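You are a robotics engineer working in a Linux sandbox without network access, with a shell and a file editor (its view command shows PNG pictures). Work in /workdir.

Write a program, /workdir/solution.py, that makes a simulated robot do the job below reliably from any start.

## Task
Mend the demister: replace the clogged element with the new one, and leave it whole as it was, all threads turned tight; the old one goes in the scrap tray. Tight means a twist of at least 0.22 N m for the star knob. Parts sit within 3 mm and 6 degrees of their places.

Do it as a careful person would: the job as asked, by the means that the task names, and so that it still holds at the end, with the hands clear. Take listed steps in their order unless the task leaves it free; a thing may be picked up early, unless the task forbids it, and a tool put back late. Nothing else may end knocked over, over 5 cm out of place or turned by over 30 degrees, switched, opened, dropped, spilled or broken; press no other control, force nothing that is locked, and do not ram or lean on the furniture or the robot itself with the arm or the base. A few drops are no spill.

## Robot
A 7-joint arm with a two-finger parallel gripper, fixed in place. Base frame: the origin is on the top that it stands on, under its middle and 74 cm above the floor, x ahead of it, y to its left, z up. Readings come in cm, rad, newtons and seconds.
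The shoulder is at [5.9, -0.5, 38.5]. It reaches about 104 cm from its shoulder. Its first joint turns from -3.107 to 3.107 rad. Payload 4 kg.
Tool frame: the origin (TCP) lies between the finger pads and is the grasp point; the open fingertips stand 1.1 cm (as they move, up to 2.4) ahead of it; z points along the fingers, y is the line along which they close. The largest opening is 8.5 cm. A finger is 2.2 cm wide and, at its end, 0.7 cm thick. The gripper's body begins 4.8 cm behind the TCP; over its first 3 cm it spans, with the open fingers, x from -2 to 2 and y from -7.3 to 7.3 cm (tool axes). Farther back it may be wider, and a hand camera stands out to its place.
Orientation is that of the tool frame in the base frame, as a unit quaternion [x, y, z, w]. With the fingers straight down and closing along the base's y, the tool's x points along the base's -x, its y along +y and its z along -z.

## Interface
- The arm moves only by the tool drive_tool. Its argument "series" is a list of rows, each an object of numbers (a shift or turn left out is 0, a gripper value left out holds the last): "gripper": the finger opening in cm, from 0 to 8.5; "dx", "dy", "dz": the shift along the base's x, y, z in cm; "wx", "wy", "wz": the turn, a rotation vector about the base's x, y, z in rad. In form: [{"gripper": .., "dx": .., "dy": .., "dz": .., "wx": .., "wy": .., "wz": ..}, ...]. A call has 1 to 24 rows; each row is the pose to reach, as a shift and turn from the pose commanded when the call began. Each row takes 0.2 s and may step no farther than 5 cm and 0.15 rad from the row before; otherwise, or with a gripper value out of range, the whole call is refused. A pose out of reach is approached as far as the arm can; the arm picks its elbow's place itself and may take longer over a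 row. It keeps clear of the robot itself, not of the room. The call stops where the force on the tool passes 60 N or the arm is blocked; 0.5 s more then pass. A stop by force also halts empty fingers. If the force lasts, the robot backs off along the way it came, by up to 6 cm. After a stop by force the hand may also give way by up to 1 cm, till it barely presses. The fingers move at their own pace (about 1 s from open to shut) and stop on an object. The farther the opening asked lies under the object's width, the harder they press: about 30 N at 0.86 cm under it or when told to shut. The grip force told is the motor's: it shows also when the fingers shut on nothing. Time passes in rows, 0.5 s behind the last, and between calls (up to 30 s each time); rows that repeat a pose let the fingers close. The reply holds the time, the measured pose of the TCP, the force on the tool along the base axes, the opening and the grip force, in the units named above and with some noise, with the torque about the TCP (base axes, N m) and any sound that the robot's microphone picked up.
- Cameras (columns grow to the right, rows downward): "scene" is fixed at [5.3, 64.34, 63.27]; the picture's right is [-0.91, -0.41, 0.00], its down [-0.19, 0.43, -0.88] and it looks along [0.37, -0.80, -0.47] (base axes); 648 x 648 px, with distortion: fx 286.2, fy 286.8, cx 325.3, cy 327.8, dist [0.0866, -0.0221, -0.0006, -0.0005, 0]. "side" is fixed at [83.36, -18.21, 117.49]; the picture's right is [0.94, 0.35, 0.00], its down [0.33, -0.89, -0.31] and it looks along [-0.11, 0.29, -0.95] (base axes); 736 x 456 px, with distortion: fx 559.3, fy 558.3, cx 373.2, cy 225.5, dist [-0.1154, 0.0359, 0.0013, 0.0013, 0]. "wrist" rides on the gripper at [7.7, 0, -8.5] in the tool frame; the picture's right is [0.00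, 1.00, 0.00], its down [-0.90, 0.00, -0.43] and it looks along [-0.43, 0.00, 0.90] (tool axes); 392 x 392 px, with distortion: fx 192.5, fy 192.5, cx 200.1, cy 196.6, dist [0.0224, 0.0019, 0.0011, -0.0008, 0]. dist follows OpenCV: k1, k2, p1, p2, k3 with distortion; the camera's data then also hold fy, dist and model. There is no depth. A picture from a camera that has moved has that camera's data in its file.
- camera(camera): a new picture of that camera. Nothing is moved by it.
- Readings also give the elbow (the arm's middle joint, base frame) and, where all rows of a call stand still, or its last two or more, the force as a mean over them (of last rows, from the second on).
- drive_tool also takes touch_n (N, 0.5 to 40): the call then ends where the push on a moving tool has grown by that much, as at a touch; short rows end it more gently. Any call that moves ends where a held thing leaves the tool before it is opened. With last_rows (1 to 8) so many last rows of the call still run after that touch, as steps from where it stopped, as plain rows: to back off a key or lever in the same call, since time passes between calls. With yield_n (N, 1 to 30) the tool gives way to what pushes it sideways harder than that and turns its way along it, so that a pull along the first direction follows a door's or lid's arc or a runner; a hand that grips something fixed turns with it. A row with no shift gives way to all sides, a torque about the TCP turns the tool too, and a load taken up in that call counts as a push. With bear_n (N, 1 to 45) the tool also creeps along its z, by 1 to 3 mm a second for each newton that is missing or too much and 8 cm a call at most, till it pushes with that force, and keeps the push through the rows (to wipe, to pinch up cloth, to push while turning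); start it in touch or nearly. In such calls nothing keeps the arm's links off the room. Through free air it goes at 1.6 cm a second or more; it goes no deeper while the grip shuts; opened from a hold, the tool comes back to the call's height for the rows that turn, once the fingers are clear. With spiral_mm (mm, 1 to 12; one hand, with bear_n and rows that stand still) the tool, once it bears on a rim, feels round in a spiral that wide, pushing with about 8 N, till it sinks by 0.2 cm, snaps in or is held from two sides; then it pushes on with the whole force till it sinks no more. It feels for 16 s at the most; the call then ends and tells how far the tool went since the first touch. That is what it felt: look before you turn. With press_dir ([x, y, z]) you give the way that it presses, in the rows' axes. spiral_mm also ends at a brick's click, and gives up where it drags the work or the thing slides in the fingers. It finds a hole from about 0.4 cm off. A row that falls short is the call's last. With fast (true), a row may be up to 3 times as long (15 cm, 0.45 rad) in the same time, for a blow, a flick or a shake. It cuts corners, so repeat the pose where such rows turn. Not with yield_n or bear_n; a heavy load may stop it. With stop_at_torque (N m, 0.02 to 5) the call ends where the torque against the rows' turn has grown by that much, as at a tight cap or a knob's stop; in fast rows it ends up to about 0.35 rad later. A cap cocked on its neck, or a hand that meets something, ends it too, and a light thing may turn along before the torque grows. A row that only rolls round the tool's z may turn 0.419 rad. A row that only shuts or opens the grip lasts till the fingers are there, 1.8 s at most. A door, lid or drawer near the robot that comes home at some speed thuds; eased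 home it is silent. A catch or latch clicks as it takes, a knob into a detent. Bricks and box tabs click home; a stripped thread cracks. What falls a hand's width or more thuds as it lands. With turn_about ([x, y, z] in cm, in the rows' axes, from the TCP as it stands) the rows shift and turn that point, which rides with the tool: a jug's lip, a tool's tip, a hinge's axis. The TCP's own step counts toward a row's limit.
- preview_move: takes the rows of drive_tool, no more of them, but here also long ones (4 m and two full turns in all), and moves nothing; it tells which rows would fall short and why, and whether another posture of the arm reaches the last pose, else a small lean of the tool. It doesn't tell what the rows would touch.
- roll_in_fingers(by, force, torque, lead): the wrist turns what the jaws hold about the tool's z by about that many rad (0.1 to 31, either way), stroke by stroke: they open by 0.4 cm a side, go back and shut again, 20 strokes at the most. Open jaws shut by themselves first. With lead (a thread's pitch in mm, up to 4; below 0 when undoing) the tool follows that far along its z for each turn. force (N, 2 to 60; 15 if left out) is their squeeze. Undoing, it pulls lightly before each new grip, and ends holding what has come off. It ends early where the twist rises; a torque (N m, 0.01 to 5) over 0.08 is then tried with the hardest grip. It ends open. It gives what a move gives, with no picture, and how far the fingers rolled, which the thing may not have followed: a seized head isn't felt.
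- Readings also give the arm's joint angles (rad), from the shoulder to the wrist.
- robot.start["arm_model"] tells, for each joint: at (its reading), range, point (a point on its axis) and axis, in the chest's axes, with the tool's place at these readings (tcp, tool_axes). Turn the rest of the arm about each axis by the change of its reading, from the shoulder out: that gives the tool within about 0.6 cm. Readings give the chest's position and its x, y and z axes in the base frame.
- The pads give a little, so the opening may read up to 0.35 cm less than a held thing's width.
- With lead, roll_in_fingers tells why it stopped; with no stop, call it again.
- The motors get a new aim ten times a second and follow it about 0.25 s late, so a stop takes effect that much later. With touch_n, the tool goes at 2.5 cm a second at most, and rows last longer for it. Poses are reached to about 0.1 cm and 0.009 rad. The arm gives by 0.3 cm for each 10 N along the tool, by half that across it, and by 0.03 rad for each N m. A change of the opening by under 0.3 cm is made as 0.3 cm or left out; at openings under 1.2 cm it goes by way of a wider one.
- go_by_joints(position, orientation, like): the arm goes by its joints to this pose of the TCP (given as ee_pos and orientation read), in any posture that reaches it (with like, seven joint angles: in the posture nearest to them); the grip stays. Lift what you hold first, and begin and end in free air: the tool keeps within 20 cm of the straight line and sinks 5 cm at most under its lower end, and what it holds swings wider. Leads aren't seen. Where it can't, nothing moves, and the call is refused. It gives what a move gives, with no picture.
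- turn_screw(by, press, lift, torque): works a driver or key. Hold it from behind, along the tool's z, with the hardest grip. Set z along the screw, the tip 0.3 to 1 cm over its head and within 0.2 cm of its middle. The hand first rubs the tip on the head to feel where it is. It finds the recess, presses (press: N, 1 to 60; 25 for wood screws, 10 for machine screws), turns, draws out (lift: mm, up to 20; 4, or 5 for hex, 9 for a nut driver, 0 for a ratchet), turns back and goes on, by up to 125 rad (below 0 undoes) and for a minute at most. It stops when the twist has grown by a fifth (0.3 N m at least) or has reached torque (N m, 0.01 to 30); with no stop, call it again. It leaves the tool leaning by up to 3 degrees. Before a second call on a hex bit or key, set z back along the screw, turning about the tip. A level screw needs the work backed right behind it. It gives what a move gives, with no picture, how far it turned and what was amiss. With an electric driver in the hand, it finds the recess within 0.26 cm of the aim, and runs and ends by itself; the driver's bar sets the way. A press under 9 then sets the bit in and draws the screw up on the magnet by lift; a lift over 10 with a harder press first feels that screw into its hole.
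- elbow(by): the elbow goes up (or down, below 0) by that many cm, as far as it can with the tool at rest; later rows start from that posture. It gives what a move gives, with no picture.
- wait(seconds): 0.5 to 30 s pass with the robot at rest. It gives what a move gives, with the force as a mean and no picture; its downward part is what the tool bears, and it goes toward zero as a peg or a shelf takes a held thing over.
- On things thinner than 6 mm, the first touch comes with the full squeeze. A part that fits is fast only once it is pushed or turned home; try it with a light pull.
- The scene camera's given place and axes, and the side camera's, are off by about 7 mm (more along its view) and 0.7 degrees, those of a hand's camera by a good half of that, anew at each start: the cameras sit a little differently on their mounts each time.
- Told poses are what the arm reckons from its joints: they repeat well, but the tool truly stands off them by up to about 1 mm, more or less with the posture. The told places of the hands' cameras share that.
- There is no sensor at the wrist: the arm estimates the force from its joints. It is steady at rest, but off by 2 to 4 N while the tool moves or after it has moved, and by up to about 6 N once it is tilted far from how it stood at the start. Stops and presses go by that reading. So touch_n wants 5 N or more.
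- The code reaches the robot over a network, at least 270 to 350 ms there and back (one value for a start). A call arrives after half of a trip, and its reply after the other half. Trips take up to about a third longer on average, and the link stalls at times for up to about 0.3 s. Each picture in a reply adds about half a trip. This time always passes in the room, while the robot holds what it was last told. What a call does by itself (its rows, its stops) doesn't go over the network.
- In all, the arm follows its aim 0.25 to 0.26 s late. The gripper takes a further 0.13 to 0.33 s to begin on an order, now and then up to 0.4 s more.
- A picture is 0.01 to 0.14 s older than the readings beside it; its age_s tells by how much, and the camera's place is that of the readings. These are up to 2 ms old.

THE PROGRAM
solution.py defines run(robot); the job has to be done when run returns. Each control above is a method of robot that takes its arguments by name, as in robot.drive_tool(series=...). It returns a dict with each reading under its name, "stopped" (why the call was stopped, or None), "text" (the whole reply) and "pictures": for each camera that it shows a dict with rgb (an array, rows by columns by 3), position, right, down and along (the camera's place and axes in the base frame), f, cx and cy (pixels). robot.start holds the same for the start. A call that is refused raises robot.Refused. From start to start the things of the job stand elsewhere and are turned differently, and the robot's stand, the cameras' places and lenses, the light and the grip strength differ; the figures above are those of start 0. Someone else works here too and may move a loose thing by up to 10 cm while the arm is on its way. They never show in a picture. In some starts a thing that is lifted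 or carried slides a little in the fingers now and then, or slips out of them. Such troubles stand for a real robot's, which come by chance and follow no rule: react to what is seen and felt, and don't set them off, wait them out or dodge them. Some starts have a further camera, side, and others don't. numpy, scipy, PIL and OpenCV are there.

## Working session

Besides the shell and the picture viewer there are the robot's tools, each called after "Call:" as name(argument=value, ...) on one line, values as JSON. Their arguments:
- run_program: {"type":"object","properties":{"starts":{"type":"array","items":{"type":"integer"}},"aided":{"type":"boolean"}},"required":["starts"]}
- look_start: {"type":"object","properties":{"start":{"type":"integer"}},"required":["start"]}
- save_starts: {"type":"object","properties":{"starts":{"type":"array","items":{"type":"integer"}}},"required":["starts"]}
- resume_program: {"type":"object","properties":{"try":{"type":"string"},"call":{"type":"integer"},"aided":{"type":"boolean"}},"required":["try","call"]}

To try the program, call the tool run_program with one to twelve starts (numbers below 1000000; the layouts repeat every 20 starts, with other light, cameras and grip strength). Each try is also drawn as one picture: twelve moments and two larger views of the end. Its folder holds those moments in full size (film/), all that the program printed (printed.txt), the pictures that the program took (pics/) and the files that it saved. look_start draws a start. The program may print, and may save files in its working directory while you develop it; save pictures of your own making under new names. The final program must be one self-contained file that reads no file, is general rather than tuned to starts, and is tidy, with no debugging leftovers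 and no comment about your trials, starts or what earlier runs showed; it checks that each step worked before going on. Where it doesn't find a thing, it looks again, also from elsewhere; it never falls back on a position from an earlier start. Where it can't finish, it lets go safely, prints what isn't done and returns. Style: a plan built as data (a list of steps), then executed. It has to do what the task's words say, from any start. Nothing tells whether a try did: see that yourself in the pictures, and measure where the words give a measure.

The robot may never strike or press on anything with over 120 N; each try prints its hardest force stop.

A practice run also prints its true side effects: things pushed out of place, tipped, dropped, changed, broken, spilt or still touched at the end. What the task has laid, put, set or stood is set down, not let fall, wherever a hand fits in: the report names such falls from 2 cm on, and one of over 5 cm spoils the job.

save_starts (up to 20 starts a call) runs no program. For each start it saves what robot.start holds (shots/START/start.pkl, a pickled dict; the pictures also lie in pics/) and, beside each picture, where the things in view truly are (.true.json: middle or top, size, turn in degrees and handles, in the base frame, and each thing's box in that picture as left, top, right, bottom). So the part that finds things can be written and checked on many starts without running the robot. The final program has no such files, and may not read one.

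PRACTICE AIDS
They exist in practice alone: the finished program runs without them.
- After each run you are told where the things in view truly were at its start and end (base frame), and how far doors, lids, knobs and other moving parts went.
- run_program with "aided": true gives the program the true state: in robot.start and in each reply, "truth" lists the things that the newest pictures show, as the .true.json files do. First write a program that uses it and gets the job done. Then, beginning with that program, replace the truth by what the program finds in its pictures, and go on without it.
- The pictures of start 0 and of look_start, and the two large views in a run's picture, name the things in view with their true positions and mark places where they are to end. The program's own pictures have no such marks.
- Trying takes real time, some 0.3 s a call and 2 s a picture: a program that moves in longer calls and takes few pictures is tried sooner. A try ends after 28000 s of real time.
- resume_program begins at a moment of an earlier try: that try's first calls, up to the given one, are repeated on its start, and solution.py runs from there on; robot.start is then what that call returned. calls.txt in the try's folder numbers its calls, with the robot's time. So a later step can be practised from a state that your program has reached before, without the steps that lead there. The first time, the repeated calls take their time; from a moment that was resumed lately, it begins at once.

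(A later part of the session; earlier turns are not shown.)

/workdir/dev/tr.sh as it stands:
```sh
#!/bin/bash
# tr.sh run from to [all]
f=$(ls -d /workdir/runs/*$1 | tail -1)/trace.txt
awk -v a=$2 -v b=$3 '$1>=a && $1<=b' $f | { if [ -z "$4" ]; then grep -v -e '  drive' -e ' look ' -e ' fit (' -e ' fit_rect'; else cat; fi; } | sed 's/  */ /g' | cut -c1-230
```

Call:
run_program(starts=[40,42,43,44,45,47,49,51,57,58,59,61])

```text
start 40: the program ran to its end; ended at 1095 s after 462 calls; force stops 1, the hardest at 61 N; side effects: fl baffle on the floor; picture: runs/013_start40/film.png
truly, at the start (base frame, cm): element middle [85.9, 12.0, 3.0], turned 29.0 degrees; filter hood middle [60.0, 19.0, 9.5], turned 0.0 degrees; star knob middle [60.0, 19.0, 15.7], turned 0.0 degrees; scrap tray top [29.0, 21.0, 0.4], turned 0.0 degrees; scrap tray middle [29.0, 21.0, 2.0], turned 0.0 degrees
truly, at the end (base frame, cm): element middle [85.9, 12.0, 3.0], turned 29.0 degrees; filter hood middle [59.6, 36.0, 4.9], turned 58.0 degrees; star knob middle [60.0, 3.1, 1.4], turned -161.0 degrees; clogged element middle [60.0, 19.0, 7.6], turned 0.0 degrees; scrap tray top [29.0, 21.0, 0.4], turned 0.0 degrees
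312 lift off the hood: INJECTED drop of hood at [58. 35.  8.]
345 lift off the baffle disc: INJECTED drop of baffle disc at [55. 15. 18.]
524 lift off the baffle disc: the baffle disc is nowhere to be seen
688 lift off the baffle disc: the baffle disc is nowhere to be seen
839 lift off the baffle disc: the arm did not get where it was sent (out of reach)
933 lift off the baffle disc: the arm did not get where it was sent (stopped in row 6: the arm was blocked (hand on something outside); the commanded pose is now the measured one)
939 lift off the baffle disc: the arm did not get where it was sent (stopped in row 3: the force on the tool passed its limit at 61 N (the readings are from after the stop); the commanded pose is now the measured one)
1092 lift off the baffle disc: the arm did not get where it was sent (out of reach)
1095 NOT DONE: lift off the baffle disc; put the clogged element in the scrap tray; fit the new element; refit the baffle disc; refit the hood; screw the star knob on tight; see that the clogged element is still in the tray; take the hand clear

start 42: the program ran to its end; ended at 619 s after 200 calls; force stops 0; side effects: none; picture: runs/013_start42/film.png
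truly, at the start (base frame, cm): element middle [77.4, 10.0, 3.0], turned 1.0 degrees; filter hood middle [60.0, 24.0, 9.5], turned 0.0 degrees; star knob middle [60.0, 24.0, 15.7], turned 0.0 degrees; scrap tray top [29.0, 26.0, 0.4], turned 0.0 degrees; scrap tray middle [29.0, 26.0, 2.0], turned 0.0 degrees; safety goggles middle [24.0, 61.0, 3.7], turned 12.0 degrees
truly, at the end (base frame, cm): element middle [60.0, 24.0, 7.6], turned 0.0 degrees; baffle disc middle [52.1, 21.5, 0.8], turned -19.0 degrees; filter hood middle [62.1, 8.0, 4.9], turned -16.0 degrees; star knob middle [51.3, -1.0, 1.4], turned -175.0 degrees; clogged element middle [29.0, 25.9, 3.4], turned 25.0 degrees; scrap tray top [29.0, 26.0, 0.4], turned 0.0 degrees; scrap tray middle [29.0, 26.0, 2.0], turned 0.0 degrees; leaflet middle [74.6, 57.4, 13.3], turned -1.0 degrees
281 unscrew the star knob and set it aside: INJECTED drop of star knob at [52. 16. 13.]
541 refit the baffle disc: INJECTED drop of baffle disc at [52. 19. 14.]
562 refit the baffle disc: the arm did not get where it was sent (out of reach)
566 refit the baffle disc: the arm did not get where it was sent (out of reach)
570 refit the baffle disc: the arm did not get where it was sent (out of reach)
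590 refit the baffle disc: the fingers did not close on the baffle disc
595   while freeing the hand: the arm did not get where it was sent (out of reach)
612 refit the baffle disc: the arm did not get where it was sent (out of reach)
616 refit the baffle disc: the arm did not get where it was sent (out of reach)
619 NOT DONE: refit the baffle disc; refit the hood; screw the star knob on tight; see that the clogged element is still in the tray; take the hand clear

start 43: the program ran to its end; ended at 1308 s after 567 calls; force stops 0; side effects: fl baffle on the floor; picture: runs/013_start43/film.png
truly, at the start (base frame, cm): element middle [57.4, 7.8, 3.0], turned -117.0 degrees; filter hood middle [55.0, 29.0, 9.5], turned 0.0 degrees; star knob middle [55.0, 29.0, 15.7], turned 0.0 degrees; scrap tray top [24.0, 31.0, 0.4], turned 0.0 degrees; scrap tray middle [24.0, 31.0, 2.0], turned 0.0 degrees; kitchen roll middle [-2.0, 66.0, 11.5], turned 0.0 degrees
truly, at the end (base frame, cm): 
313 lift off the hood: INJECTED drop of hood at [44. 17.  8.]
462 refit the baffle disc: INJECTED drop of baffle disc at [59. 29. 19.]
646 refit the baffle disc: the fingers did not close on the baffle disc
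821 refit the baffle disc: the fingers did not close on the baffle disc
988 refit the baffle disc: the fingers did not close on the baffle disc
1148 refit the baffle disc: the fingers did not close on the baffle disc
1302 refit the baffle disc: the baffle disc lies where the hand cannot take it
1306 refit the baffle disc: the baffle disc lies where the hand cannot take it
1308 NOT DONE: refit the baffle disc; refit the hood; screw the star knob on tight; see that the clogged element is still in the tray; take the hand clear

start 44: the program ran to its end; ended at 662 s after 218 calls; force stops 0; side effects: none; picture: runs/013_start44/film.png
truly, at the start (base frame, cm): element middle [65.2, 34.5, 3.0], turned 176.0 degrees; filter hood middle [60.0, 24.0, 9.5], turned 0.0 degrees; star knob middle [60.0, 24.0, 15.7], turned 0.0 degrees; scrap tray top [29.0, 26.0, 0.4], turned 0.0 degrees; scrap tray middle [29.0, 26.0, 2.0], turned 0.0 degrees
truly, at the end (base frame, cm): element middle [65.2, 34.5, 3.0], turned 176.0 degrees; baffle disc middle [48.3, 36.7, 0.8], turned 44.0 degrees; filter hood middle [45.9, 10.9, 4.9], turned -9.0 degrees; star knob middle [59.9, 8.1, 1.4], turned -166.0 degrees; clogged element middle [28.9, 27.1, 2.6], turned -152.0 degrees; scrap tray top [29.0, 26.0, 0.4], turned 0.0 degrees; leaflet middle [81.7, 51.1, 13.3], turned 5.0 degrees
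339 lift off the baffle disc: INJECTED drop of baffle disc at [49. 39.  4.]
381 put the clogged element in the scrap tray: it slipped out of the fingers
472 put the clogged element in the scrap tray: the arm did not get where it was sent (out of reach)
508 put the clogged element in the scrap tray: the arm did not get where it was sent (out of reach)
548 put the clogged element in the scrap tray: the arm did not get where it was sent (out of reach)
584 put the clogged element in the scrap tray: the arm did not get where it was sent (out of reach)
620 put the clogged element in the scrap tray: the arm did not get where it was sent (out of reach)
660 put the clogged element in the scrap tray: the arm did not get where it was sent (out of reach)
662 NOT DONE: put the clogged element in the scrap tray; fit the new element; refit the baffle disc; refit the hood; screw the star knob on tight; see that the clogged element is still in the tray; take the hand clear

start 45: the program ran to its end; ended at 946 s after 268 calls; force stops 0; side effects: none; picture: runs/013_start45/film.png
truly, at the start (base frame, cm): element middle [77.7, 25.6, 3.0], turned -81.0 degrees; filter hood middle [55.0, 24.0, 9.5], turned 0.0 degrees; star knob middle [55.0, 24.0, 15.7], turned 0.0 degrees; scrap tray top [24.0, 26.0, 0.4], turned 0.0 degrees
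truly, at the end (base frame, cm): element middle [55.0, 24.0, 7.6], turned -59.0 degrees; filter hood middle [55.0, 24.0, 9.5], turned -166.0 degrees; star knob middle [55.0, 24.0, 15.7], turned -73.0 degrees; clogged element middle [23.9, 25.9, 3.4], turned 21.0 degrees; scrap tray top [24.0, 26.0, 0.4], turned 0.0 degrees; scrap tray middle [24.0, 26.0, 2.0], turned 0.0 degrees; safety goggles middle [19.0, 61.0, 3.7], turned 12.0 degrees; kitchen roll middle [-2.0, 61.0, 11.5], turned 0.0 degrees
284 unscrew the star knob and set it aside: INJECTED drop of star knob at [45. 11.  7.]
359 lift off the hood: INJECTED drop of hood at [57. 15. 20.]
401 lift off the hood: INJECTED drop of hood at [56.  8.  8.]
476 put the clogged element in the scrap tray: it slipped out of the fingers
693 screw the star knob on tight: the star knob is not where it was
946 done: take the hand clear

start 47: the program ran to its end; ended at 35 s after 26 calls; force stops 0; side effects: none; picture: runs/013_start47/film.png
truly, at the start (base frame, cm): element middle [49.9, 13.7, 3.0], turned -13.0 degrees; filter hood middle [50.0, 29.0, 9.5], turned 0.0 degrees; star knob middle [50.0, 29.0, 15.7], turned 0.0 degrees; scrap tray top [19.0, 31.0, 0.4], turned 0.0 degrees
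truly, at the end (base frame, cm): element middle [49.9, 13.7, 3.0], turned -13.0 degrees; filter hood middle [50.0, 29.0, 9.5], turned 0.0 degrees; star knob middle [50.0, 29.0, 15.7], turned 0.0 degrees; scrap tray top [19.0, 31.0, 0.4], turned 0.0 degrees
3 find the demister: the arm did not get where it was sent (out of reach)
8 find the demister: the arm did not get where it was sent (out of reach)
13 find the demister: the arm did not get where it was sent (out of reach)
18 find the demister: the arm did not get where it was sent (out of reach)
23 find the demister: the arm did not get where it was sent (out of reach)
27 find the demister: the arm did not get where it was sent (out of reach)
32 find the demister: the arm did not get where it was sent (out of reach)
35 NOT DONE: find the demister; measure where its stud stands; find the new element; unscrew the star knob and set it aside; lift off the hood; lift off the baffle disc; put the clogged element in the scrap tray; fit the new element; refit the baffle disc; refit the hood; screw the star knob on tight; see that the clogged element is still in the tray; take the hand clear

start 49: the program ran to its end; ended at 388 s after 92 calls; force stops 0; side effects: none; picture: runs/013_start49/film.png
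truly, at the start (base frame, cm): element middle [64.6, 29.7, 3.0], turned 144.0 degrees; filter hood middle [40.0, 29.0, 9.5], turned 0.0 degrees; star knob middle [40.0, 29.0, 15.7], turned 0.0 degrees; scrap tray top [9.0, 31.0, 0.4], turned 0.0 degrees; scrap tray middle [9.0, 31.0, 2.0], turned 0.0 degrees
truly, at the end (base frame, cm): element middle [64.6, 29.7, 3.0], turned 144.0 degrees; baffle disc middle [30.0, 23.0, 0.8], turned 152.0 degrees; filter hood middle [55.9, 17.1, 4.9], turned -22.0 degrees; star knob middle [43.0, 13.0, 1.4], turned -166.0 degrees; clogged element middle [40.0, 29.0, 7.6], turned 0.0 degrees; scrap tray top [9.0, 31.0, 0.4], turned 0.0 degrees; scrap tray middle [9.0, 31.0, 2.0], turned 0.0 degrees; leaflet middle [53.1, 48.2, 13.3], turned -2.0 degrees
337 lift off the baffle disc: INJECTED drop of baffle disc at [24. 23.  8.]
364 lift off the baffle disc: the arm did not get where it was sent (out of reach)
368 lift off the baffle disc: the arm did not get where it was sent (out of reach)
374 lift off the baffle disc: the arm did not get where it was sent (out of reach)
378 lift off the baffle disc: the arm did not get where it was sent (out of reach)
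382 lift off the baffle disc: the arm did not get where it was sent (out of reach)
386 lift off the baffle disc: the arm did not get where it was sent (out of reach)
388 NOT DONE: lift off the baffle disc; put the clogged element in the scrap tray; fit the new element; refit the baffle disc; refit the hood; screw the star knob on tight; see that the clogged element is still in the tray; take the hand clear

start 51: the program ran to its end; ended at 835 s after 218 calls; force stops 0; side effects: none; picture: runs/013_start51/film.png
truly, at the start (base frame, cm): element middle [-1.0, -77.3, 3.0], turned 59.0 degrees; filter hood middle [19.0, -60.0, 9.5], turned -90.0 degrees; star knob middle [19.0, -60.0, 15.7], turned -90.0 degrees; scrap tray top [21.0, -29.0, 0.4], turned -90.0 degrees; safety goggles middle [56.0, -24.0, 3.7], turned -78.0 degrees
truly, at the end (base frame, cm): element middle [19.0, -60.0, 7.6], turned 43.0 degrees; filter hood middle [19.0, -59.9, 9.5], turned -90.0 degrees; star knob middle [19.0, -60.0, 15.7], turned 158.0 degrees; clogged element middle [21.0, -29.0, 3.4], turned -75.0 degrees; scrap tray top [21.0, -29.0, 0.4], turned -90.0 degrees; scrap tray middle [21.0, -29.0, 2.0], turned -90.0 degrees; safety goggles middle [56.0, -24.0, 3.7], turned -78.0 degrees; kitchen roll middle [56.0, -3.0, 11.5], turned -90.0 degrees
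283 unscrew the star knob and set it aside: INJECTED drop of star knob at [  7. -65.   7.]
441 fit the new element: the new element is not where it was
588 screw the star knob on tight: INJECTED drop of star knob at [ 19. -60.  20.]
835 done: take the hand clear

start 57: the program ran to its end; ended at 596 s after 189 calls; force stops 0; side effects: none; picture: runs/013_start57/film.png
truly, at the start (base frame, cm): element middle [66.0, 25.5, 3.0], turned -11.0 degrees; filter hood middle [55.0, 24.0, 9.5], turned 0.0 degrees; star knob middle [55.0, 24.0, 15.7], turned 0.0 degrees; scrap tray top [24.0, 26.0, 0.4], turned 0.0 degrees
truly, at the end (base frame, cm): element middle [55.1, 24.0, 7.6], turned -8.0 degrees; filter hood middle [55.1, 24.0, 9.5], turned 0.0 degrees; star knob middle [71.6, 1.1, 1.4], turned -94.0 degrees; clogged element middle [24.0, 26.1, 3.4], turned 28.0 degrees; scrap tray top [24.0, 26.0, 0.4], turned 0.0 degrees
337 lift off the baffle disc: INJECTED drop of baffle disc at [61. 19. 16.]
556 screw the star knob on tight: INJECTED drop of star knob at [52. 21. 20.]
578 screw the star knob on tight: the star knob lies where the hand cannot take it
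582 screw the star knob on tight: the star knob lies where the hand cannot take it
585 screw the star knob on tight: the star knob lies where the hand cannot take it
588 screw the star knob on tight: the star knob lies where the hand cannot take it
591 screw the star knob on tight: the star knob lies where the hand cannot take it
593 screw the star knob on tight: the star knob lies where the hand cannot take it
596 NOT DONE: screw the star knob on tight; see that the clogged element is still in the tray; take the hand clear

start 58: the program ran to its end; ended at 322 s after 62 calls; force stops 0; side effects: none; picture: runs/013_start58/film.png
truly, at the start (base frame, cm): element middle [78.9, 28.4, 3.0], turned 97.0 degrees; filter hood middle [60.0, 24.0, 9.5], turned 0.0 degrees; star knob middle [60.0, 24.0, 15.7], turned 0.0 degrees; scrap tray top [29.0, 26.0, 0.4], turned 0.0 degrees; scrap tray middle [29.0, 26.0, 2.0], turned 0.0 degrees
truly, at the end (base frame, cm): element middle [78.9, 28.4, 3.0], turned 97.0 degrees; filter hood middle [60.0, 24.0, 9.5], turned 0.0 degrees; star knob middle [75.2, 32.2, 1.4], turned 10.0 degrees; scrap tray top [29.0, 26.0, 0.4], turned 0.0 degrees; leaflet middle [96.0, 47.2, 13.3], turned 7.0 degrees
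281 unscrew the star knob and set it aside: INJECTED drop of star knob at [72. 20.  8.]
304 unscrew the star knob and set it aside: the star knob lies where the hand cannot take it
308 unscrew the star knob and set it aside: the star knob lies where the hand cannot take it
311 unscrew the star knob and set it aside: the star knob lies where the hand cannot take it
314 unscrew the star knob and set it aside: the star knob lies where the hand cannot take it
316 unscrew the star knob and set it aside: the star knob lies where the hand cannot take it
319 unscrew the star knob and set it aside: the star knob lies where the hand cannot take it
321 NOT DONE: unscrew the star knob and set it aside; lift off the hood; lift off the baffle disc; put the clogged element in the scrap tray; fit the new element; refit the baffle disc; refit the hood; screw the star knob on tight; see that the clogged element is still in the tray; take the hand clear

start 59: the program ran to its end; ended at 869 s after 239 calls; force stops 0; side effects: none; picture: runs/013_start59/film.png
truly, at the start (base frame, cm): element middle [34.5, 39.0, 3.0], turned -164.0 degrees; filter hood middle [24.0, 35.0, 9.5], turned -90.0 degrees; star knob middle [24.0, 35.0, 15.7], turned -90.0 degrees; scrap tray top [26.0, 66.0, 0.4], turned -90.0 degrees; scrap tray middle [26.0, 66.0, 2.0], turned -90.0 degrees
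truly, at the end (base frame, cm): element middle [24.0, 35.0, 7.6], turned -149.0 degrees; filter hood middle [24.0, 35.1, 9.5], turned -87.0 degrees; star knob middle [24.0, 35.0, 15.7], turned -162.0 degrees; clogged element middle [26.0, 66.0, 3.4], turned -75.0 degrees; scrap tray top [26.0, 66.0, 0.4], turned -90.0 degrees; scrap tray middle [26.0, 66.0, 2.0], turned -90.0 degrees
277 unscrew the star knob and set it aside: the arm did not get where it was sent (out of reach)
280   while freeing the hand: INJECTED drop of star knob at [12. 27.  4.]
384 put the clogged element in the scrap tray: INJECTED drop of clogged element at [26. 62. 10.]
454 fit the new element: INJECTED drop of new element at [24. 35. 21.]
486 fit the new element: it slipped out of the fingers
869 done: take the hand clear

start 61: the program ran to its end; ended at 756 s after 178 calls; force stops 0; side effects: none; picture: runs/013_start61/film.png
truly, at the start (base frame, cm): element middle [17.1, 42.4, 3.0], turned 43.0 degrees; filter hood middle [34.6, 29.0, 9.5], turned -135.0 degrees; star knob middle [34.6, 29.0, 15.7], turned -135.0 degrees; scrap tray top [58.0, 49.5, 0.4], turned -135.0 degrees
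truly, at the end (base frame, cm): element middle [34.6, 29.1, 7.6], turned 14.0 degrees; filter hood middle [34.7, 29.0, 9.5], turned -153.0 degrees; star knob middle [34.6, 29.0, 15.7], turned 152.0 degrees; clogged element middle [57.0, 49.1, 3.4], turned -136.0 degrees; scrap tray top [58.0, 49.5, 0.4], turned -135.0 degrees; scrap tray middle [58.0, 49.5, 2.0], turned -135.0 degrees; safety goggles middle [86.3, 28.3, 3.7], turned -123.0 degrees; kitchen roll middle [101.1, 43.2, 11.5], turned -135.0 degrees
279 unscrew the star knob and set it aside: INJECTED drop of star knob at [40. 49.  4.]
756 done: take the hand clear
```

```bash
cd /workdir/dev; ./tr.sh 013_start47 0 14 all | cut -c1-200; echo; ./tr.sh 013_start59 265 282 all | cut -c1-200; echo; ./tr.sh 013_start49 337 369 all | cut -c1-200
```

```text
 3.2 drive 11 [50.05 26.78 42.54 2.8 0. ] q [1.6 0.92 1.8 1.65] F [-0.1, 0.0, -0.5] Tz 0.01 gap 8.52 G 0.1 
 3.2 ## find the demister: the arm did not get where it was sent (out of reach)
 4.2 drive 1 [50.04 26.78 42.56 2.8 0. ] q [1.6 0.92 1.8 1.65] F [0.0, 0.0, -0.4] Tz 0.01 gap 8.52 G 0.0 
 5.8 drive 3 [50.2 26.68 42.64 2.79 0. ] q [1.68 0.85 1.75 1.69] F [-0.5, 2.7, 0.1] Tz -0.12 gap 8.52 G 0.1 
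 6.9 drive 3 [50.2 26.68 42.64 2.79 0. ] q [1.68 0.85 1.75 1.69] F [-0.6, 2.6, 0.3] Tz -0.12 gap 8.52 G 0.0 
 8.0 drive 3 [50.08 26.79 42.65 2.8 0. ] q [1.6 0.91 1.8 1.64] F [-2.6, -0.9, -0.9] Tz -0.01 gap 8.52 G 0.1 
 8.0 ## find the demister: the arm did not get where it was sent (out of reach)
 9.1 drive 1 [50.09 26.79 42.64 2.79 0. ] q [1.6 0.91 1.8 1.64] F [-2.7, -1.1, -0.8] Tz -0.01 gap 8.52 G 0.0 
 10.7 drive 3 [50.29 26.67 42.64 2.79 0. ] q [1.65 0.88 1.77 1.66] F [-0.6, 0.4, -1.7] Tz -0.2 gap 8.52 G 0.0 
 11.7 drive 3 [50.29 26.67 42.62 2.79 0. ] q [1.65 0.88 1.77 1.66] F [-0.6, 0.4, -1.6] Tz -0.21 gap 8.52 G 0.0 
 12.8 drive 3 [50.3 26.76 42.62 2.79 0. ] q [1.65 0.88 1.77 1.66] F [0.1, 0.2, -1.4] Tz -0.16 gap 8.52 G 0.1 
 12.8 ## find the demister: the arm did not get where it was sent (out of reach)
 13.9 drive 1 [50.29 26.76 42.62 2.79 0. ] q [1.65 0.88 1.77 1.66] F [0.2, 0.2, -1.4] Tz -0.16 gap 8.52 G 0.1 

 272.2 roll_ 0 {'by': -31.0, 'lead': -1.25, 'force': 20, 'torque': 1.0} [23.99 35.05 18.41 4.93 0.01] q [-1.21 1.02 1.05 2.88] F [1.3, -0.8, -0.6] Tz -0.08 gap 4.1 G 28.6 -12.566 it has come off its t
 272.2 take star knob Grip([24.01 34.98 16.85 1.1 0. ] tw0.00 w4.2 fl0.00 True) -> None [0.4s]
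 272.2 best_hand [..] [..] 0.00 -> [ 8.02 38.96 2.51 2.12 0. ] [0.0s]
 277.2 drive 24 [12.47 26.62 5.46 3.35 0. ] q [-0.73 1.75 0.6 0.29] F [-0.4, -1.5, -0.2] Tz -0.18 gap 4.1 G 29.1 
 277.2 ## unscrew the star knob and set it aside: the arm did not get where it was sent (out of reach)
 277.2 best_hand [..] [..] 0.00 -> [ 7.02 38.96 2.51 2.15 0. ] [0.0s]
 278.3 drive 9 [12.41 26.76 5.51 3.34 0. ] q [-0.73 1.74 0.6 0.29] F [-0.9, -0.8, -0.1] Tz -0.21 gap 4.1 G 28.7 
 280.0 drive 1 [12.38 26.75 5.52 3.34 0. ] q [-0.73 1.74 0.6 0.29] F [-0.9, -1.2, 0.3] Tz -0.21 gap 6.19 G 0.0 
 280.0 ## while freeing the hand: INJECTED drop of star knob at [12. 27. 4.]

 337.3 drive 1 [23.86 23.16 10.01 1.35 -0. ] q [-0.12 0.51 0.14 -0.08] F [-0.6, 0.5, -0.2] Tz -0.02 gap 4.15 G 0.0 
 337.3 ## lift off the baffle disc: INJECTED drop of baffle disc at [24. 23. 8.]
 341.1 wait 0 {'seconds': 3} [23.86 23.16 10.02 1.35 -0. ] q [-0.12 0.51 0.14 -0.08] F [-0.6, 0.4, -0.2] Tz -0.02 gap 4.15 G 0.0 
 342.7 drive 1 [23.86 23.16 10.02 1.35 -0. ] q [-0.12 0.51 0.14 -0.08] F [-0.6, 0.4, -0.2] Tz -0.02 gap 7.08 G 0.0 
 345.1 drive 8 [23.88 23.14 22.03 1.35 -0. ] q [-0.48 0.26 0.62 0.16] F [-0.4, -0.2, 0.8] Tz -0.12 gap 7.08 G 0.0 
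 346.6 drive 1 [23.87 23.14 22.02 1.35 -0. ] q [-0.48 0.26 0.62 0.16] F [-0.5, -0.1, 0.8] Tz -0.13 gap 8.52 G 0.0 
 349.1 drive 8 [31.84 22.08 22. 0.7 0.01] q [-0.28 0.17 0.67 -0.17] F [1.8, -0.7, 0.4] Tz -0.3 gap 8.52 G 0.2 
 349.1 look 22
 351.5 drive 6 [20.76 30.61 22.04 1.12 0. ] q [-0.41 0.24 0.68 -0.25] F [0.2, -0.5, 0.0] Tz -0.15 gap 8.52 G 0.1 
 351.5 look 23
 351.5 fit_on_stud baffle disc ( ) [40. 29.] -> ([39.93 28.99 11.11] t0 -0.32) [0.1s]
 351.5 fits baffle disc ( ) [23.86 23.16] -> (([29.96 22.94 0.92] t180 1.42) ([29.97 22.82 1.84] t0 1.20) ([29.94 22.54 1.31] t133 1.10)) [1.2s]
 351.5 locate baffle disc -> [29.96 22.94 0.92] t180 [1.3s]
 351.5 plan_grip baffle disc [29.96 22.94 0.92] t180 -> Grip([29.89 21.88 2.59 -1.64 0.78] tw-2.38 w4.6 fl-1.14 False) [0.6s]
 355.2 drive 1 [20.78 30.59 22.04 1.12 0. ] q [-0.41 0.24 0.68 -0.25] F [0.2, -0.5, 0.0] Tz -0.15 gap 7.25 G 0.0 
 360.8 drive 24 [26.68 21.32 22.05 -1.19 0.66] q [-0.18 -0.93 0.72 -0.51] F [-0.5, 1.3, 0.5] Tz -0.24 gap 7.25 G 0.1 
 364.1 drive 10 [29.98 21.88 21.12 -1.62 0.78] q [-1.14 -0.8 -0.06 -0.92] F [1.0, 2.4, 2.4] Tz -0.13 gap 7.25 G 0.0 
 364.1 !! take baffle disc Grip([29.89 21.88 2.59 -1.64 0.78] tw-2.38 w4.6 fl-1.14 False) -> the arm did not get where it was sent (out of reach)
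 364.1 ## lift off the baffle disc: the arm did not get where it was sent (out of reach)
 365.1 drive 1 [30. 21.87 21.1 -1.62 0.78] q [-1.14 -0.8 -0.06 -0.92] F [1.1, 2.4, 2.3] Tz -0.13 gap 7.25 G 0.1 
 366.5 drive 3 [29.98 21.92 21.97 -1.62 0.78] q [-1.16 -0.81 -0.05 -0.93] F [0.2, 0.7, 1.5] Tz -0.26 gap 7.25 G 0.0 
 366.5 locate baffle disc -> [29.96 22.94 0.92] t180 [0.0s]
 366.5 plan_grip baffle disc [29.96 22.94 0.92] t180 -> Grip([29.89 21.88 2.59 -1.64 0.78] tw-2.38 w4.6 fl-1.14 False) [0.6s]
 368.5 drive 6 [30.17 21.86 20.95 -1.63 0.78] q [-1.18 -1.09 -0.12 -0.64] F [1.4, 1.2, 1.8] Tz -0.19 gap 7.25 G 0.1 
 368.5 !! take baffle disc Grip([29.89 21.88 2.59 -1.64 0.78] tw-2.38 w4.6 fl-1.14 False) -> the arm did not get where it was sent (out of reach)
 368.5 ## lift off the baffle disc: the arm did not get where it was sent (out of reach)
```

```bash
cd /workdir/dev; ./tr.sh 013_start42 541 600 all | grep -v -e ' look ' -e ' fit (' | cut -c1-200; echo; ./tr.sh 013_start44 381 474 all | grep -v -e ' look ' -e ' fit (' | cut -c1-200
```

```text
 541.2 drive 1 [52.12 18.91 15.53 0.39 -0. ] q [-0.31 0.31 0.77 -0.26] F [3.5, -0.4, 0.4] Tz 0.04 gap 4.17 G 0.0 
 541.2 !! thread_on 10.60 -> INJECTED drop of baffle disc at [52. 19. 14.]
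 541.2 ## refit the baffle disc: INJECTED drop of baffle disc at [52. 19. 14.]
 545.0 wait 0 {'seconds': 3} [52.13 18.91 15.54 0.39 -0. ] q [-0.31 0.31 0.77 -0.26] F [3.4, -0.5, 0.6] Tz 0.06 gap 4.17 G 0.0 
 546.7 drive 1 [52.13 18.91 15.54 0.39 -0. ] q [-0.31 0.31 0.77 -0.26] F [3.4, -0.5, 0.6] Tz 0.06 gap 7.08 G 0.0 
 548.7 drive 6 [52.14 18.86 22.02 0.39 -0.01] q [-0.34 0.27 0.93 -0.22] F [0.7, -0.2, -1.1] Tz 0.05 gap 7.08 G 0.1 
 550.2 drive 1 [52.13 18.86 21.99 0.39 -0. ] q [-0.34 0.27 0.93 -0.22] F [0.8, -0.3, -1.2] Tz 0.04 gap 8.52 G 0.2 
 551.8 drive 4 [54.29 12.21 22.01 0.25 0. ] q [-0.3 0.23 0.93 -0.19] F [0.5, -0.8, 2.1] Tz 0.0 gap 8.52 G 0.1 
 554.3 drive 6 [49.02 25.16 22. 0.53 0. ] q [-0.36 0.28 0.94 -0.23] F [1.9, -2.7, 1.0] Tz -0.05 gap 8.52 G 0.0 
 554.3 fit_on_stud baffle disc ( ) [60.04 24. ] -> ([60.03 24.04 11.06] t2 0.47) [0.1s]
 554.3 fits baffle disc ( ) [52.12 18.91] -> (([52.25 21.82 0.89] t180 0.88) ([54.35 49.67 1.39] t133 0.56) ([54.36 49.67 1.38] t133 0.56)) [1.0s]
 554.3 locate baffle disc -> [52.25 21.82 0.89] t180 [1.0s]
 554.3 locate baffle disc -> [52.25 21.82 0.89] t180 [0.0s]
 554.3 plan_grip baffle disc [52.25 21.82 0.89] t180 -> Grip([51.07 21.26 2.25 0.44 -1.04] tw0.00 w4.6 fl0.88 False) [0.4s]
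 557.8 drive 1 [49.04 25.14 22.01 0.53 0. ] q [-0.36 0.28 0.94 -0.23] F [2.0, -2.6, 1.2] Tz -0.05 gap 7.23 G 0.2 
 561.8 drive 15 [50.95 21.39 21.7 0.44 -0.99] q [-0.44 -0.17 -1.14 0.34] F [1.9, 0.3, -1.6] Tz 0.07 gap 7.23 G 0.1 
 561.8 !! take baffle disc Grip([51.07 21.26 2.25 0.44 -1.04] tw0.00 w4.6 fl0.88 False) -> the arm did not get where it was sent (out of reach)
 561.8 ## refit the baffle disc: the arm did not get where it was sent (out of reach)
 562.9 drive 1 [50.96 21.43 21.73 0.44 -0.99] q [-0.44 -0.17 -1.14 0.34] F [2.0, 0.2, -1.8] Tz 0.08 gap 7.23 G 0.0 
 564.4 drive 3 [50.96 21.45 22.04 0.44 -0.99] q [-0.45 -0.18 -1.13 0.34] F [2.2, 1.0, -2.5] Tz -0.04 gap 7.23 G 0.1 
 564.4 locate baffle disc -> [52.25 21.82 0.89] t180 [0.0s]
 564.4 locate baffle disc -> [52.25 21.82 0.89] t180 [0.0s]
 564.4 plan_grip baffle disc [52.25 21.82 0.89] t180 -> Grip([51.07 21.26 2.25 0.44 -1.04] tw0.00 w4.6 fl0.88 False) [0.5s]
 565.9 drive 7 [51.03 21.51 21.91 0.44 -1. ] q [-0.58 -0.23 -1.18 0.45] F [2.4, 0.0, -0.4] Tz 0.09 gap 7.23 G 0.0 
 565.9 !! take baffle disc Grip([51.07 21.26 2.25 0.44 -1.04] tw0.00 w4.6 fl0.88 False) -> the arm did not get where it was sent (out of reach)
 565.9 ## refit the baffle disc: the arm did not get where it was sent (out of reach)
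 566.9 drive 1 [51.06 21.47 21.89 0.44 -1. ] q [-0.58 -0.23 -1.19 0.45] F [2.0, 0.2, -0.8] Tz 0.06 gap 7.23 G 0.0 
 568.4 drive 3 [51.01 21.4 22.01 0.44 -1. ] q [-0.58 -0.24 -1.19 0.45] F [2.1, 0.5, -0.6] Tz -0.02 gap 7.23 G 0.0 
 568.4 locate baffle disc -> [52.25 21.82 0.89] t180 [0.0s]
 568.4 locate baffle disc -> [52.25 21.82 0.89] t180 [0.0s]
 568.4 plan_grip baffle disc [52.25 21.82 0.89] t180 -> Grip([51.07 21.26 2.25 0.44 -1.04] tw0.00 w4.6 fl0.88 False) [0.5s]
 570.2 drive 7 [51.07 21.35 21.68 0.44 -1.01] q [-0.86 -0.34 -1.3 0.71] F [2.9, -1.9, -2.3] Tz 0.26 gap 7.23 G 0.1 
 570.2 !! take baffle disc Grip([51.07 21.26 2.25 0.44 -1.04] tw0.00 w4.6 fl0.88 False) -> the arm did not get where it was sent (out of reach)
 570.2 ## refit the baffle disc: the arm did not get where it was sent (out of reach)
 571.3 drive 1 [51.06 21.36 21.68 0.44 -1.01] q [-0.86 -0.34 -1.3 0.71] F [2.9, -2.1, -2.4] Tz 0.25 gap 7.23 G 0.1 
 572.7 drive 3 [51.07 21.33 22.03 0.45 -1.01] q [-0.89 -0.35 -1.29 0.74] F [2.9, -2.4, -1.7] Tz 0.34 gap 7.23 G 0.2 
 572.7 locate baffle disc -> [52.25 21.82 0.89] t180 [0.0s]
 572.7 locate baffle disc -> [52.25 21.82 0.89] t180 [0.0s]
 572.7 plan_grip baffle disc [52.25 21.82 0.89] t180 -> Grip([51.07 21.26 2.25 0.44 -1.04] tw0.00 w4.6 fl0.88 False) [0.5s]
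 576.9 drive 6 [51.07 21.23 7.6 0.45 -1.05] q [-1.04 0.09 -1.58 1.47] F [3.4, -1.9, -2.2] Tz 0.43 gap 7.23 G 0.1 
 576.9 confirm baffle disc -> [52.35 21.89 0.89] t180 [0.1s]
 578.9 drive 3 [51.25 21.3 7.58 0.45 -1.05] q [-1.04 0.08 -1.57 1.47] F [2.4, -2.1, -2.0] Tz 0.35 gap 7.23 G 0.0 
 583.0 drive 16 {'touch_n': 6.0} [51.18 21.27 2.23 0.45 -1.04] q [-0.88 0.22 -1.51 1.37] F [2.7, -0.4, -2.2] Tz 0.16 gap 7.23 G 0.1 
 583.0 confirm baffle disc -> [52.34 21.91 0.89] t180 [0.1s]
 589.5 drive 1 [51.27 20.78 2.36 0.45 -1.04] q [-0.88 0.22 -1.52 1.37] F [-0.3, -12.2, 1.0] Tz 0.24 gap 5.13 G 34.8 
 589.5 !! take baffle disc Grip([51.07 21.26 2.25 0.44 -1.04] tw0.00 w4.6 fl0.88 False) -> the fingers did not close on the baffle disc
 589.5 ## refit the baffle disc: the fingers did not close on the baffle disc
 592.0 drive 1 [51.2 20.71 2.36 0.47 -1.05] q [-0.87 0.23 -1.51 1.37] F [0.9, -1.5, -3.5] Tz 0.06 gap 7.08 G 0.0 
 595.1 drive 12 [51.31 20.84 18.98 0.47 -1.04] q [-1.5 -0.32 -1.69 1.68] F [1.8, 1.5, -3.1] Tz -0.2 gap 7.08 G 0.1 
 595.1 ## while freeing the hand: the arm did not get where it was sent (out of reach)
 596.1 drive 1 [51.3 20.84 18.97 0.47 -1.04] q [-1.5 -0.32 -1.69 1.68] F [1.8, 1.5, -3.3] Tz -0.21 gap 7.08 G 0.0 
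 597.3 drive 4 [51.58 20.91 21.23 0.47 -1.04] q [-1.49 -0.41 -1.65 1.57] F [2.6, -2.1, -4.7] Tz 0.3 gap 7.08 G 0.2 
 598.4 drive 3 [51.54 20.94 21.6 0.47 -1.05] q [-1.49 -0.42 -1.64 1.54] F [3.3, -0.5, -4.7] Tz 0.11 gap 7.08 G 0.0 
 600.0 drive 1 [51.54 20.94 21.59 0.48 -1.04] q [-1.49 -0.43 -1.64 1.54] F [3.1, 0.1, -4.2] Tz 0.09 gap 8.52 G 0.1 

 381.4 drive 24 [48.96 27.2 13.95 0.57 -0.01] q [-0.14 0.15 0.73 -0.12] F [-0.2, 0.1, 0.2] Tz -0.1 gap 2.79 G 0.9 stopped in row 17: the held thing left the tool; the commanded pose is ['heard: thud']
 381.4 ## put the clogged element in the scrap tray: it slipped out of the fingers
 385.3 wait 0 {'seconds': 3} [48.95 27.23 13.96 0.57 -0. ] q [-0.14 0.15 0.73 -0.12] F [-0.6, -0.4, -0.1] Tz -0.11 gap 0.0 G 28.2 
 387.3 drive 1 [48.94 27.23 13.96 0.57 -0. ] q [-0.14 0.15 0.73 -0.12] F [-0.6, -0.3, -0.1] Tz -0.09 gap 6.99 G 0.0 
 389.5 drive 7 [48.89 27.18 22. 0.57 -0. ] q [-0.16 0.13 0.93 -0.1 ] F [-1.3, 0.3, -0.3] Tz -0.04 gap 6.99 G 0.1 
 391.1 drive 1 [48.89 27.19 22.01 0.57 -0. ] q [-0.16 0.13 0.93 -0.1 ] F [-1.4, 0.3, -0.3] Tz -0.05 gap 8.48 G 0.1 
 392.8 drive 4 [44.8 32.82 22. 0.7 -0.01] q [-0.19 0.15 0.93 -0.13] F [-1.1, -0.5, 1.5] Tz -0.01 gap 8.48 G 0.1 
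 395.2 drive 6 [52.26 20.99 22.04 0.43 -0. ] q [-0.12 0.09 0.93 -0.08] F [-0.2, 2.3, -0.3] Tz -0.04 gap 8.48 G 0.0 
 395.2 fit_on_stud clogged element ( ) [60.03 24.02] -> ([59.9 24.04 9.21] t0 0.11) [0.1s]
 395.2 fits clogged element ( ) [48.96 27.2 ] -> (([45.44 26.66 2.21] t90 0.83) ([45.44 26.66 2.21] t90 0.83) ([45.43 26.65 2.21] t90 0.83)) [0.7s]
 395.2 locate clogged element -> [45.44 26.66 2.21] t90 [0.7s]
 398.8 drive 8 [33.79 20.82 25.97 0.64 -0. ] q [-0.23 0.09 0.8 -0.1 ] F [0.2, 0.1, 0.3] Tz -0.02 gap 8.48 G 0.0 
 401.2 drive 6 [23.34 30.03 25.96 1.04 -0. ] q [-0.39 0.17 0.81 -0.18] F [-0.5, -1.5, 0.8] Tz 0.04 gap 8.48 G 0.1 
 401.2 fit_rectangle [..] (15.00 12.00) -> ([29. 26. 0.] 0.92) [0.1s]
 401.2 locate_tray -> None [0.1s]
 401.2 plan_grip clogged element [45.44 26.66 2.21] t90 -> Grip([44.44 26.7 2.81 -0.04 0. ] tw-0.64 w4.6 fl0.00 False) [0.1s]
 403.4 drive 1 [23.36 30.02 25.97 1.04 -0. ] q [-0.39 0.17 0.81 -0.18] F [-0.5, -1.5, 0.9] Tz 0.04 gap 7.2 G 0.1 
 407.6 drive 17 [44.45 26.62 8.48 -0.04 0. ] q [-0.03 0.04 0.52 -0.68] F [-0.4, 0.9, -0.2] Tz 0.0 gap 7.2 G 0.2 
 407.6 confirm clogged element -> [45.32 26.64 2.21] t90 [0.1s]
 409.6 drive 3 [44.34 26.65 8.53 -0.04 -0. ] q [-0.03 0.04 0.52 -0.68] F [0.3, -0.4, 0.3] Tz 0.0 gap 7.2 G 0.1 
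 413.8 drive 17 {'touch_n': 6.0} [44.27 26.66 2.79 -0.04 0. ] q [-0.02 0.04 0.4 -0.68] F [-0.7, -0.3, 1.0] Tz 0.17 gap 7.2 G 0.0 
 413.8 confirm clogged element -> [45.24 26.58 2.21] t90 [0.1s]
 416.7 drive 1 [44.27 26.66 2.82 -0.04 -0. ] q [-0.02 0.04 0.4 -0.68] F [-0.9, -0.4, 1.6] Tz 0.19 gap 4.39 G 34.2 
 416.7 take clogged element Grip([44.44 26.7 2.81 -0.04 0. ] tw-0.64 w4.6 fl0.00 False) -> None [0.2s]
 416.7 best_hand [..] [..] 0.40 -> [29.46 26.14 3.28 2.07 0. ] [0.1s]
 422.4 drive 24 [29.45 26.1 10.27 2.06 0. ] q [-0.42 0.79 0.39 0.46] F [-1.5, -0.5, -1.1] Tz 0.05 gap 4.39 G 33.5 
 422.4 fit_rectangle [..] (15.00 12.00) -> ([29. 26. 0.] 0.26) [0.1s]
 428.2 drive 23 {'touch_n': 6.0} [29.42 26.21 3.21 2.06 -0. ] q [-0.15 0.93 0.14 0.31] F [-0.5, -0.8, 1.2] Tz 0.15 gap 4.39 G 34.1 stopped in row 22: the force on the tool changed by as much as was as
 429.8 drive 1 [29.43 26.17 3.21 2.06 -0. ] q [-0.15 0.93 0.14 0.31] F [-0.4, -1.1, 0.7] Tz 0.16 gap 7.24 G 0.0 
 432.0 drive 7 [29.45 26.11 11.2 2.06 0. ] q [-0.46 0.77 0.43 0.48] F [-1.2, 0.3, 0.0] Tz 0.1 gap 7.24 G 0.1 
 432.0 set_down [29.46 26.14 3.28 2.07 0. ] -> None [0.0s]
 436.6 drive 19 [33.81 20.79 25.99 0.65 0. ] q [-0.44 0.18 0.82 -0.18] F [-1.1, 1.1, 1.4] Tz 0.08 gap 7.24 G 0.1 
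 439.1 drive 6 [23.31 29.98 26.03 1.05 0. ] q [-0.57 0.25 0.83 -0.26] F [-0.7, 0.9, 0.0] Tz 0.02 gap 7.24 G 0.0 
 439.1 fit_rectangle [..] (15.00 12.00) -> ([29. 26. 0.] 0.88) [0.1s]
 439.1 locate_tray -> None [0.1s]
 441.0 drive 1 [23.33 29.97 26.03 1.05 0. ] q [-0.57 0.25 0.83 -0.26] F [-0.7, 1.0, -0.1] Tz 0.02 gap 8.52 G 0.0 
 442.6 drive 4 [23.22 30.94 21.98 1.07 0. ] q [-0.53 0.33 0.71 -0.33] F [-0.9, 0.1, 0.8] Tz -0.03 gap 8.52 G 0.1 
 445.1 drive 6 [33.85 21.99 22. 0.67 0. ] q [-0.4 0.25 0.7 -0.25] F [-1.5, 0.7, -0.1] Tz 0.06 gap 8.52 G 0.1 
 445.1 fit_on_stud clogged element ( ) [60.03 24.02] -> ([60.03 24.02 7.6 ] t0 0.00) [0.1s]
 445.1 fits clogged element ( ) [28.96 27.07] -> (([28.93 27.1 2.58] t90 0.71) ([28.92 27.1 2.58] t90 0.71) ([28.94 27.09 2.57] t90 0.71)) [0.6s]
 451.7 drive 24 [57.53 23.64 41.99 2.51 0. ] q [-0.74 0.48 1.66 1.82] F [-2.3, 1.2, -1.1] Tz 0.03 gap 8.52 G 0.0 
 453.1 drive 3 [59.03 23.38 42. 2.62 -0. ] q [-0.75 0.5 1.7 1.95] F [-2.3, -0.2, -0.4] Tz -0.07 gap 8.52 G 0.1 
 454.5 drive 3 [59.04 23.64 42.02 2.62 0. ] q [-0.75 0.51 1.7 1.95] F [-0.7, 0.0, -0.2] Tz -0.03 gap 8.52 G 0.1 
 458.9 drive 16 [59.03 23.65 42.05 1.17 0. ] q [-0.48 0.31 1.66 0.59] F [-1.4, 0.0, -0.7] Tz -0.01 gap 8.52 G 0.0 
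 463.4 drive 16 [59.02 23.66 42.02 -0.33 0.01] q [-0.17 0.1 1.64 -0.8 ] F [-1.0, 0.3, -0.1] Tz 0.12 gap 8.52 G 0.1 
 467.9 drive 16 [59.05 23.66 42.03 -1.78 0.01] q [ 0.11 -0.07 1.63 -2.16] F [-1.8, 0.1, -0.4] Tz -0.03 gap 8.52 G 0.1 
 467.9 fit_on_stud clogged element ( ) [60.03 24.02] -> ([60.08 24.07 7.55] t0 0.03) [0.1s]
 467.9 fits clogged element ( ) -> (([29.06 27.1 2.77] t90 0.65) ([29.04 27.13 2.8 ] t90 0.64) ([29.03 26. 3.39] t0 0.29)) [0.8s]
 471.7 drive 24 [65.46 25.96 41.94 -1.36 -0.06] q [ 0.34 -0.26 2.05 -1.76] F [-0.4, -1.2, -0.2] Tz 0.1 gap 8.52 G 0.1 
 471.7 !! locate clogged element -> the arm did not get where it was sent (out of reach)
 471.7 ## put the clogged element in the scrap tray: the arm did not get where it was sent (out of reach)
 472.7 drive 1 [65.45 25.95 41.97 -1.36 -0.06] q [ 0.33 -0.26 2.05 -1.76] F [-0.5, -1.1, -0.2] Tz 0.1 gap 8.52 G 0.1 
```

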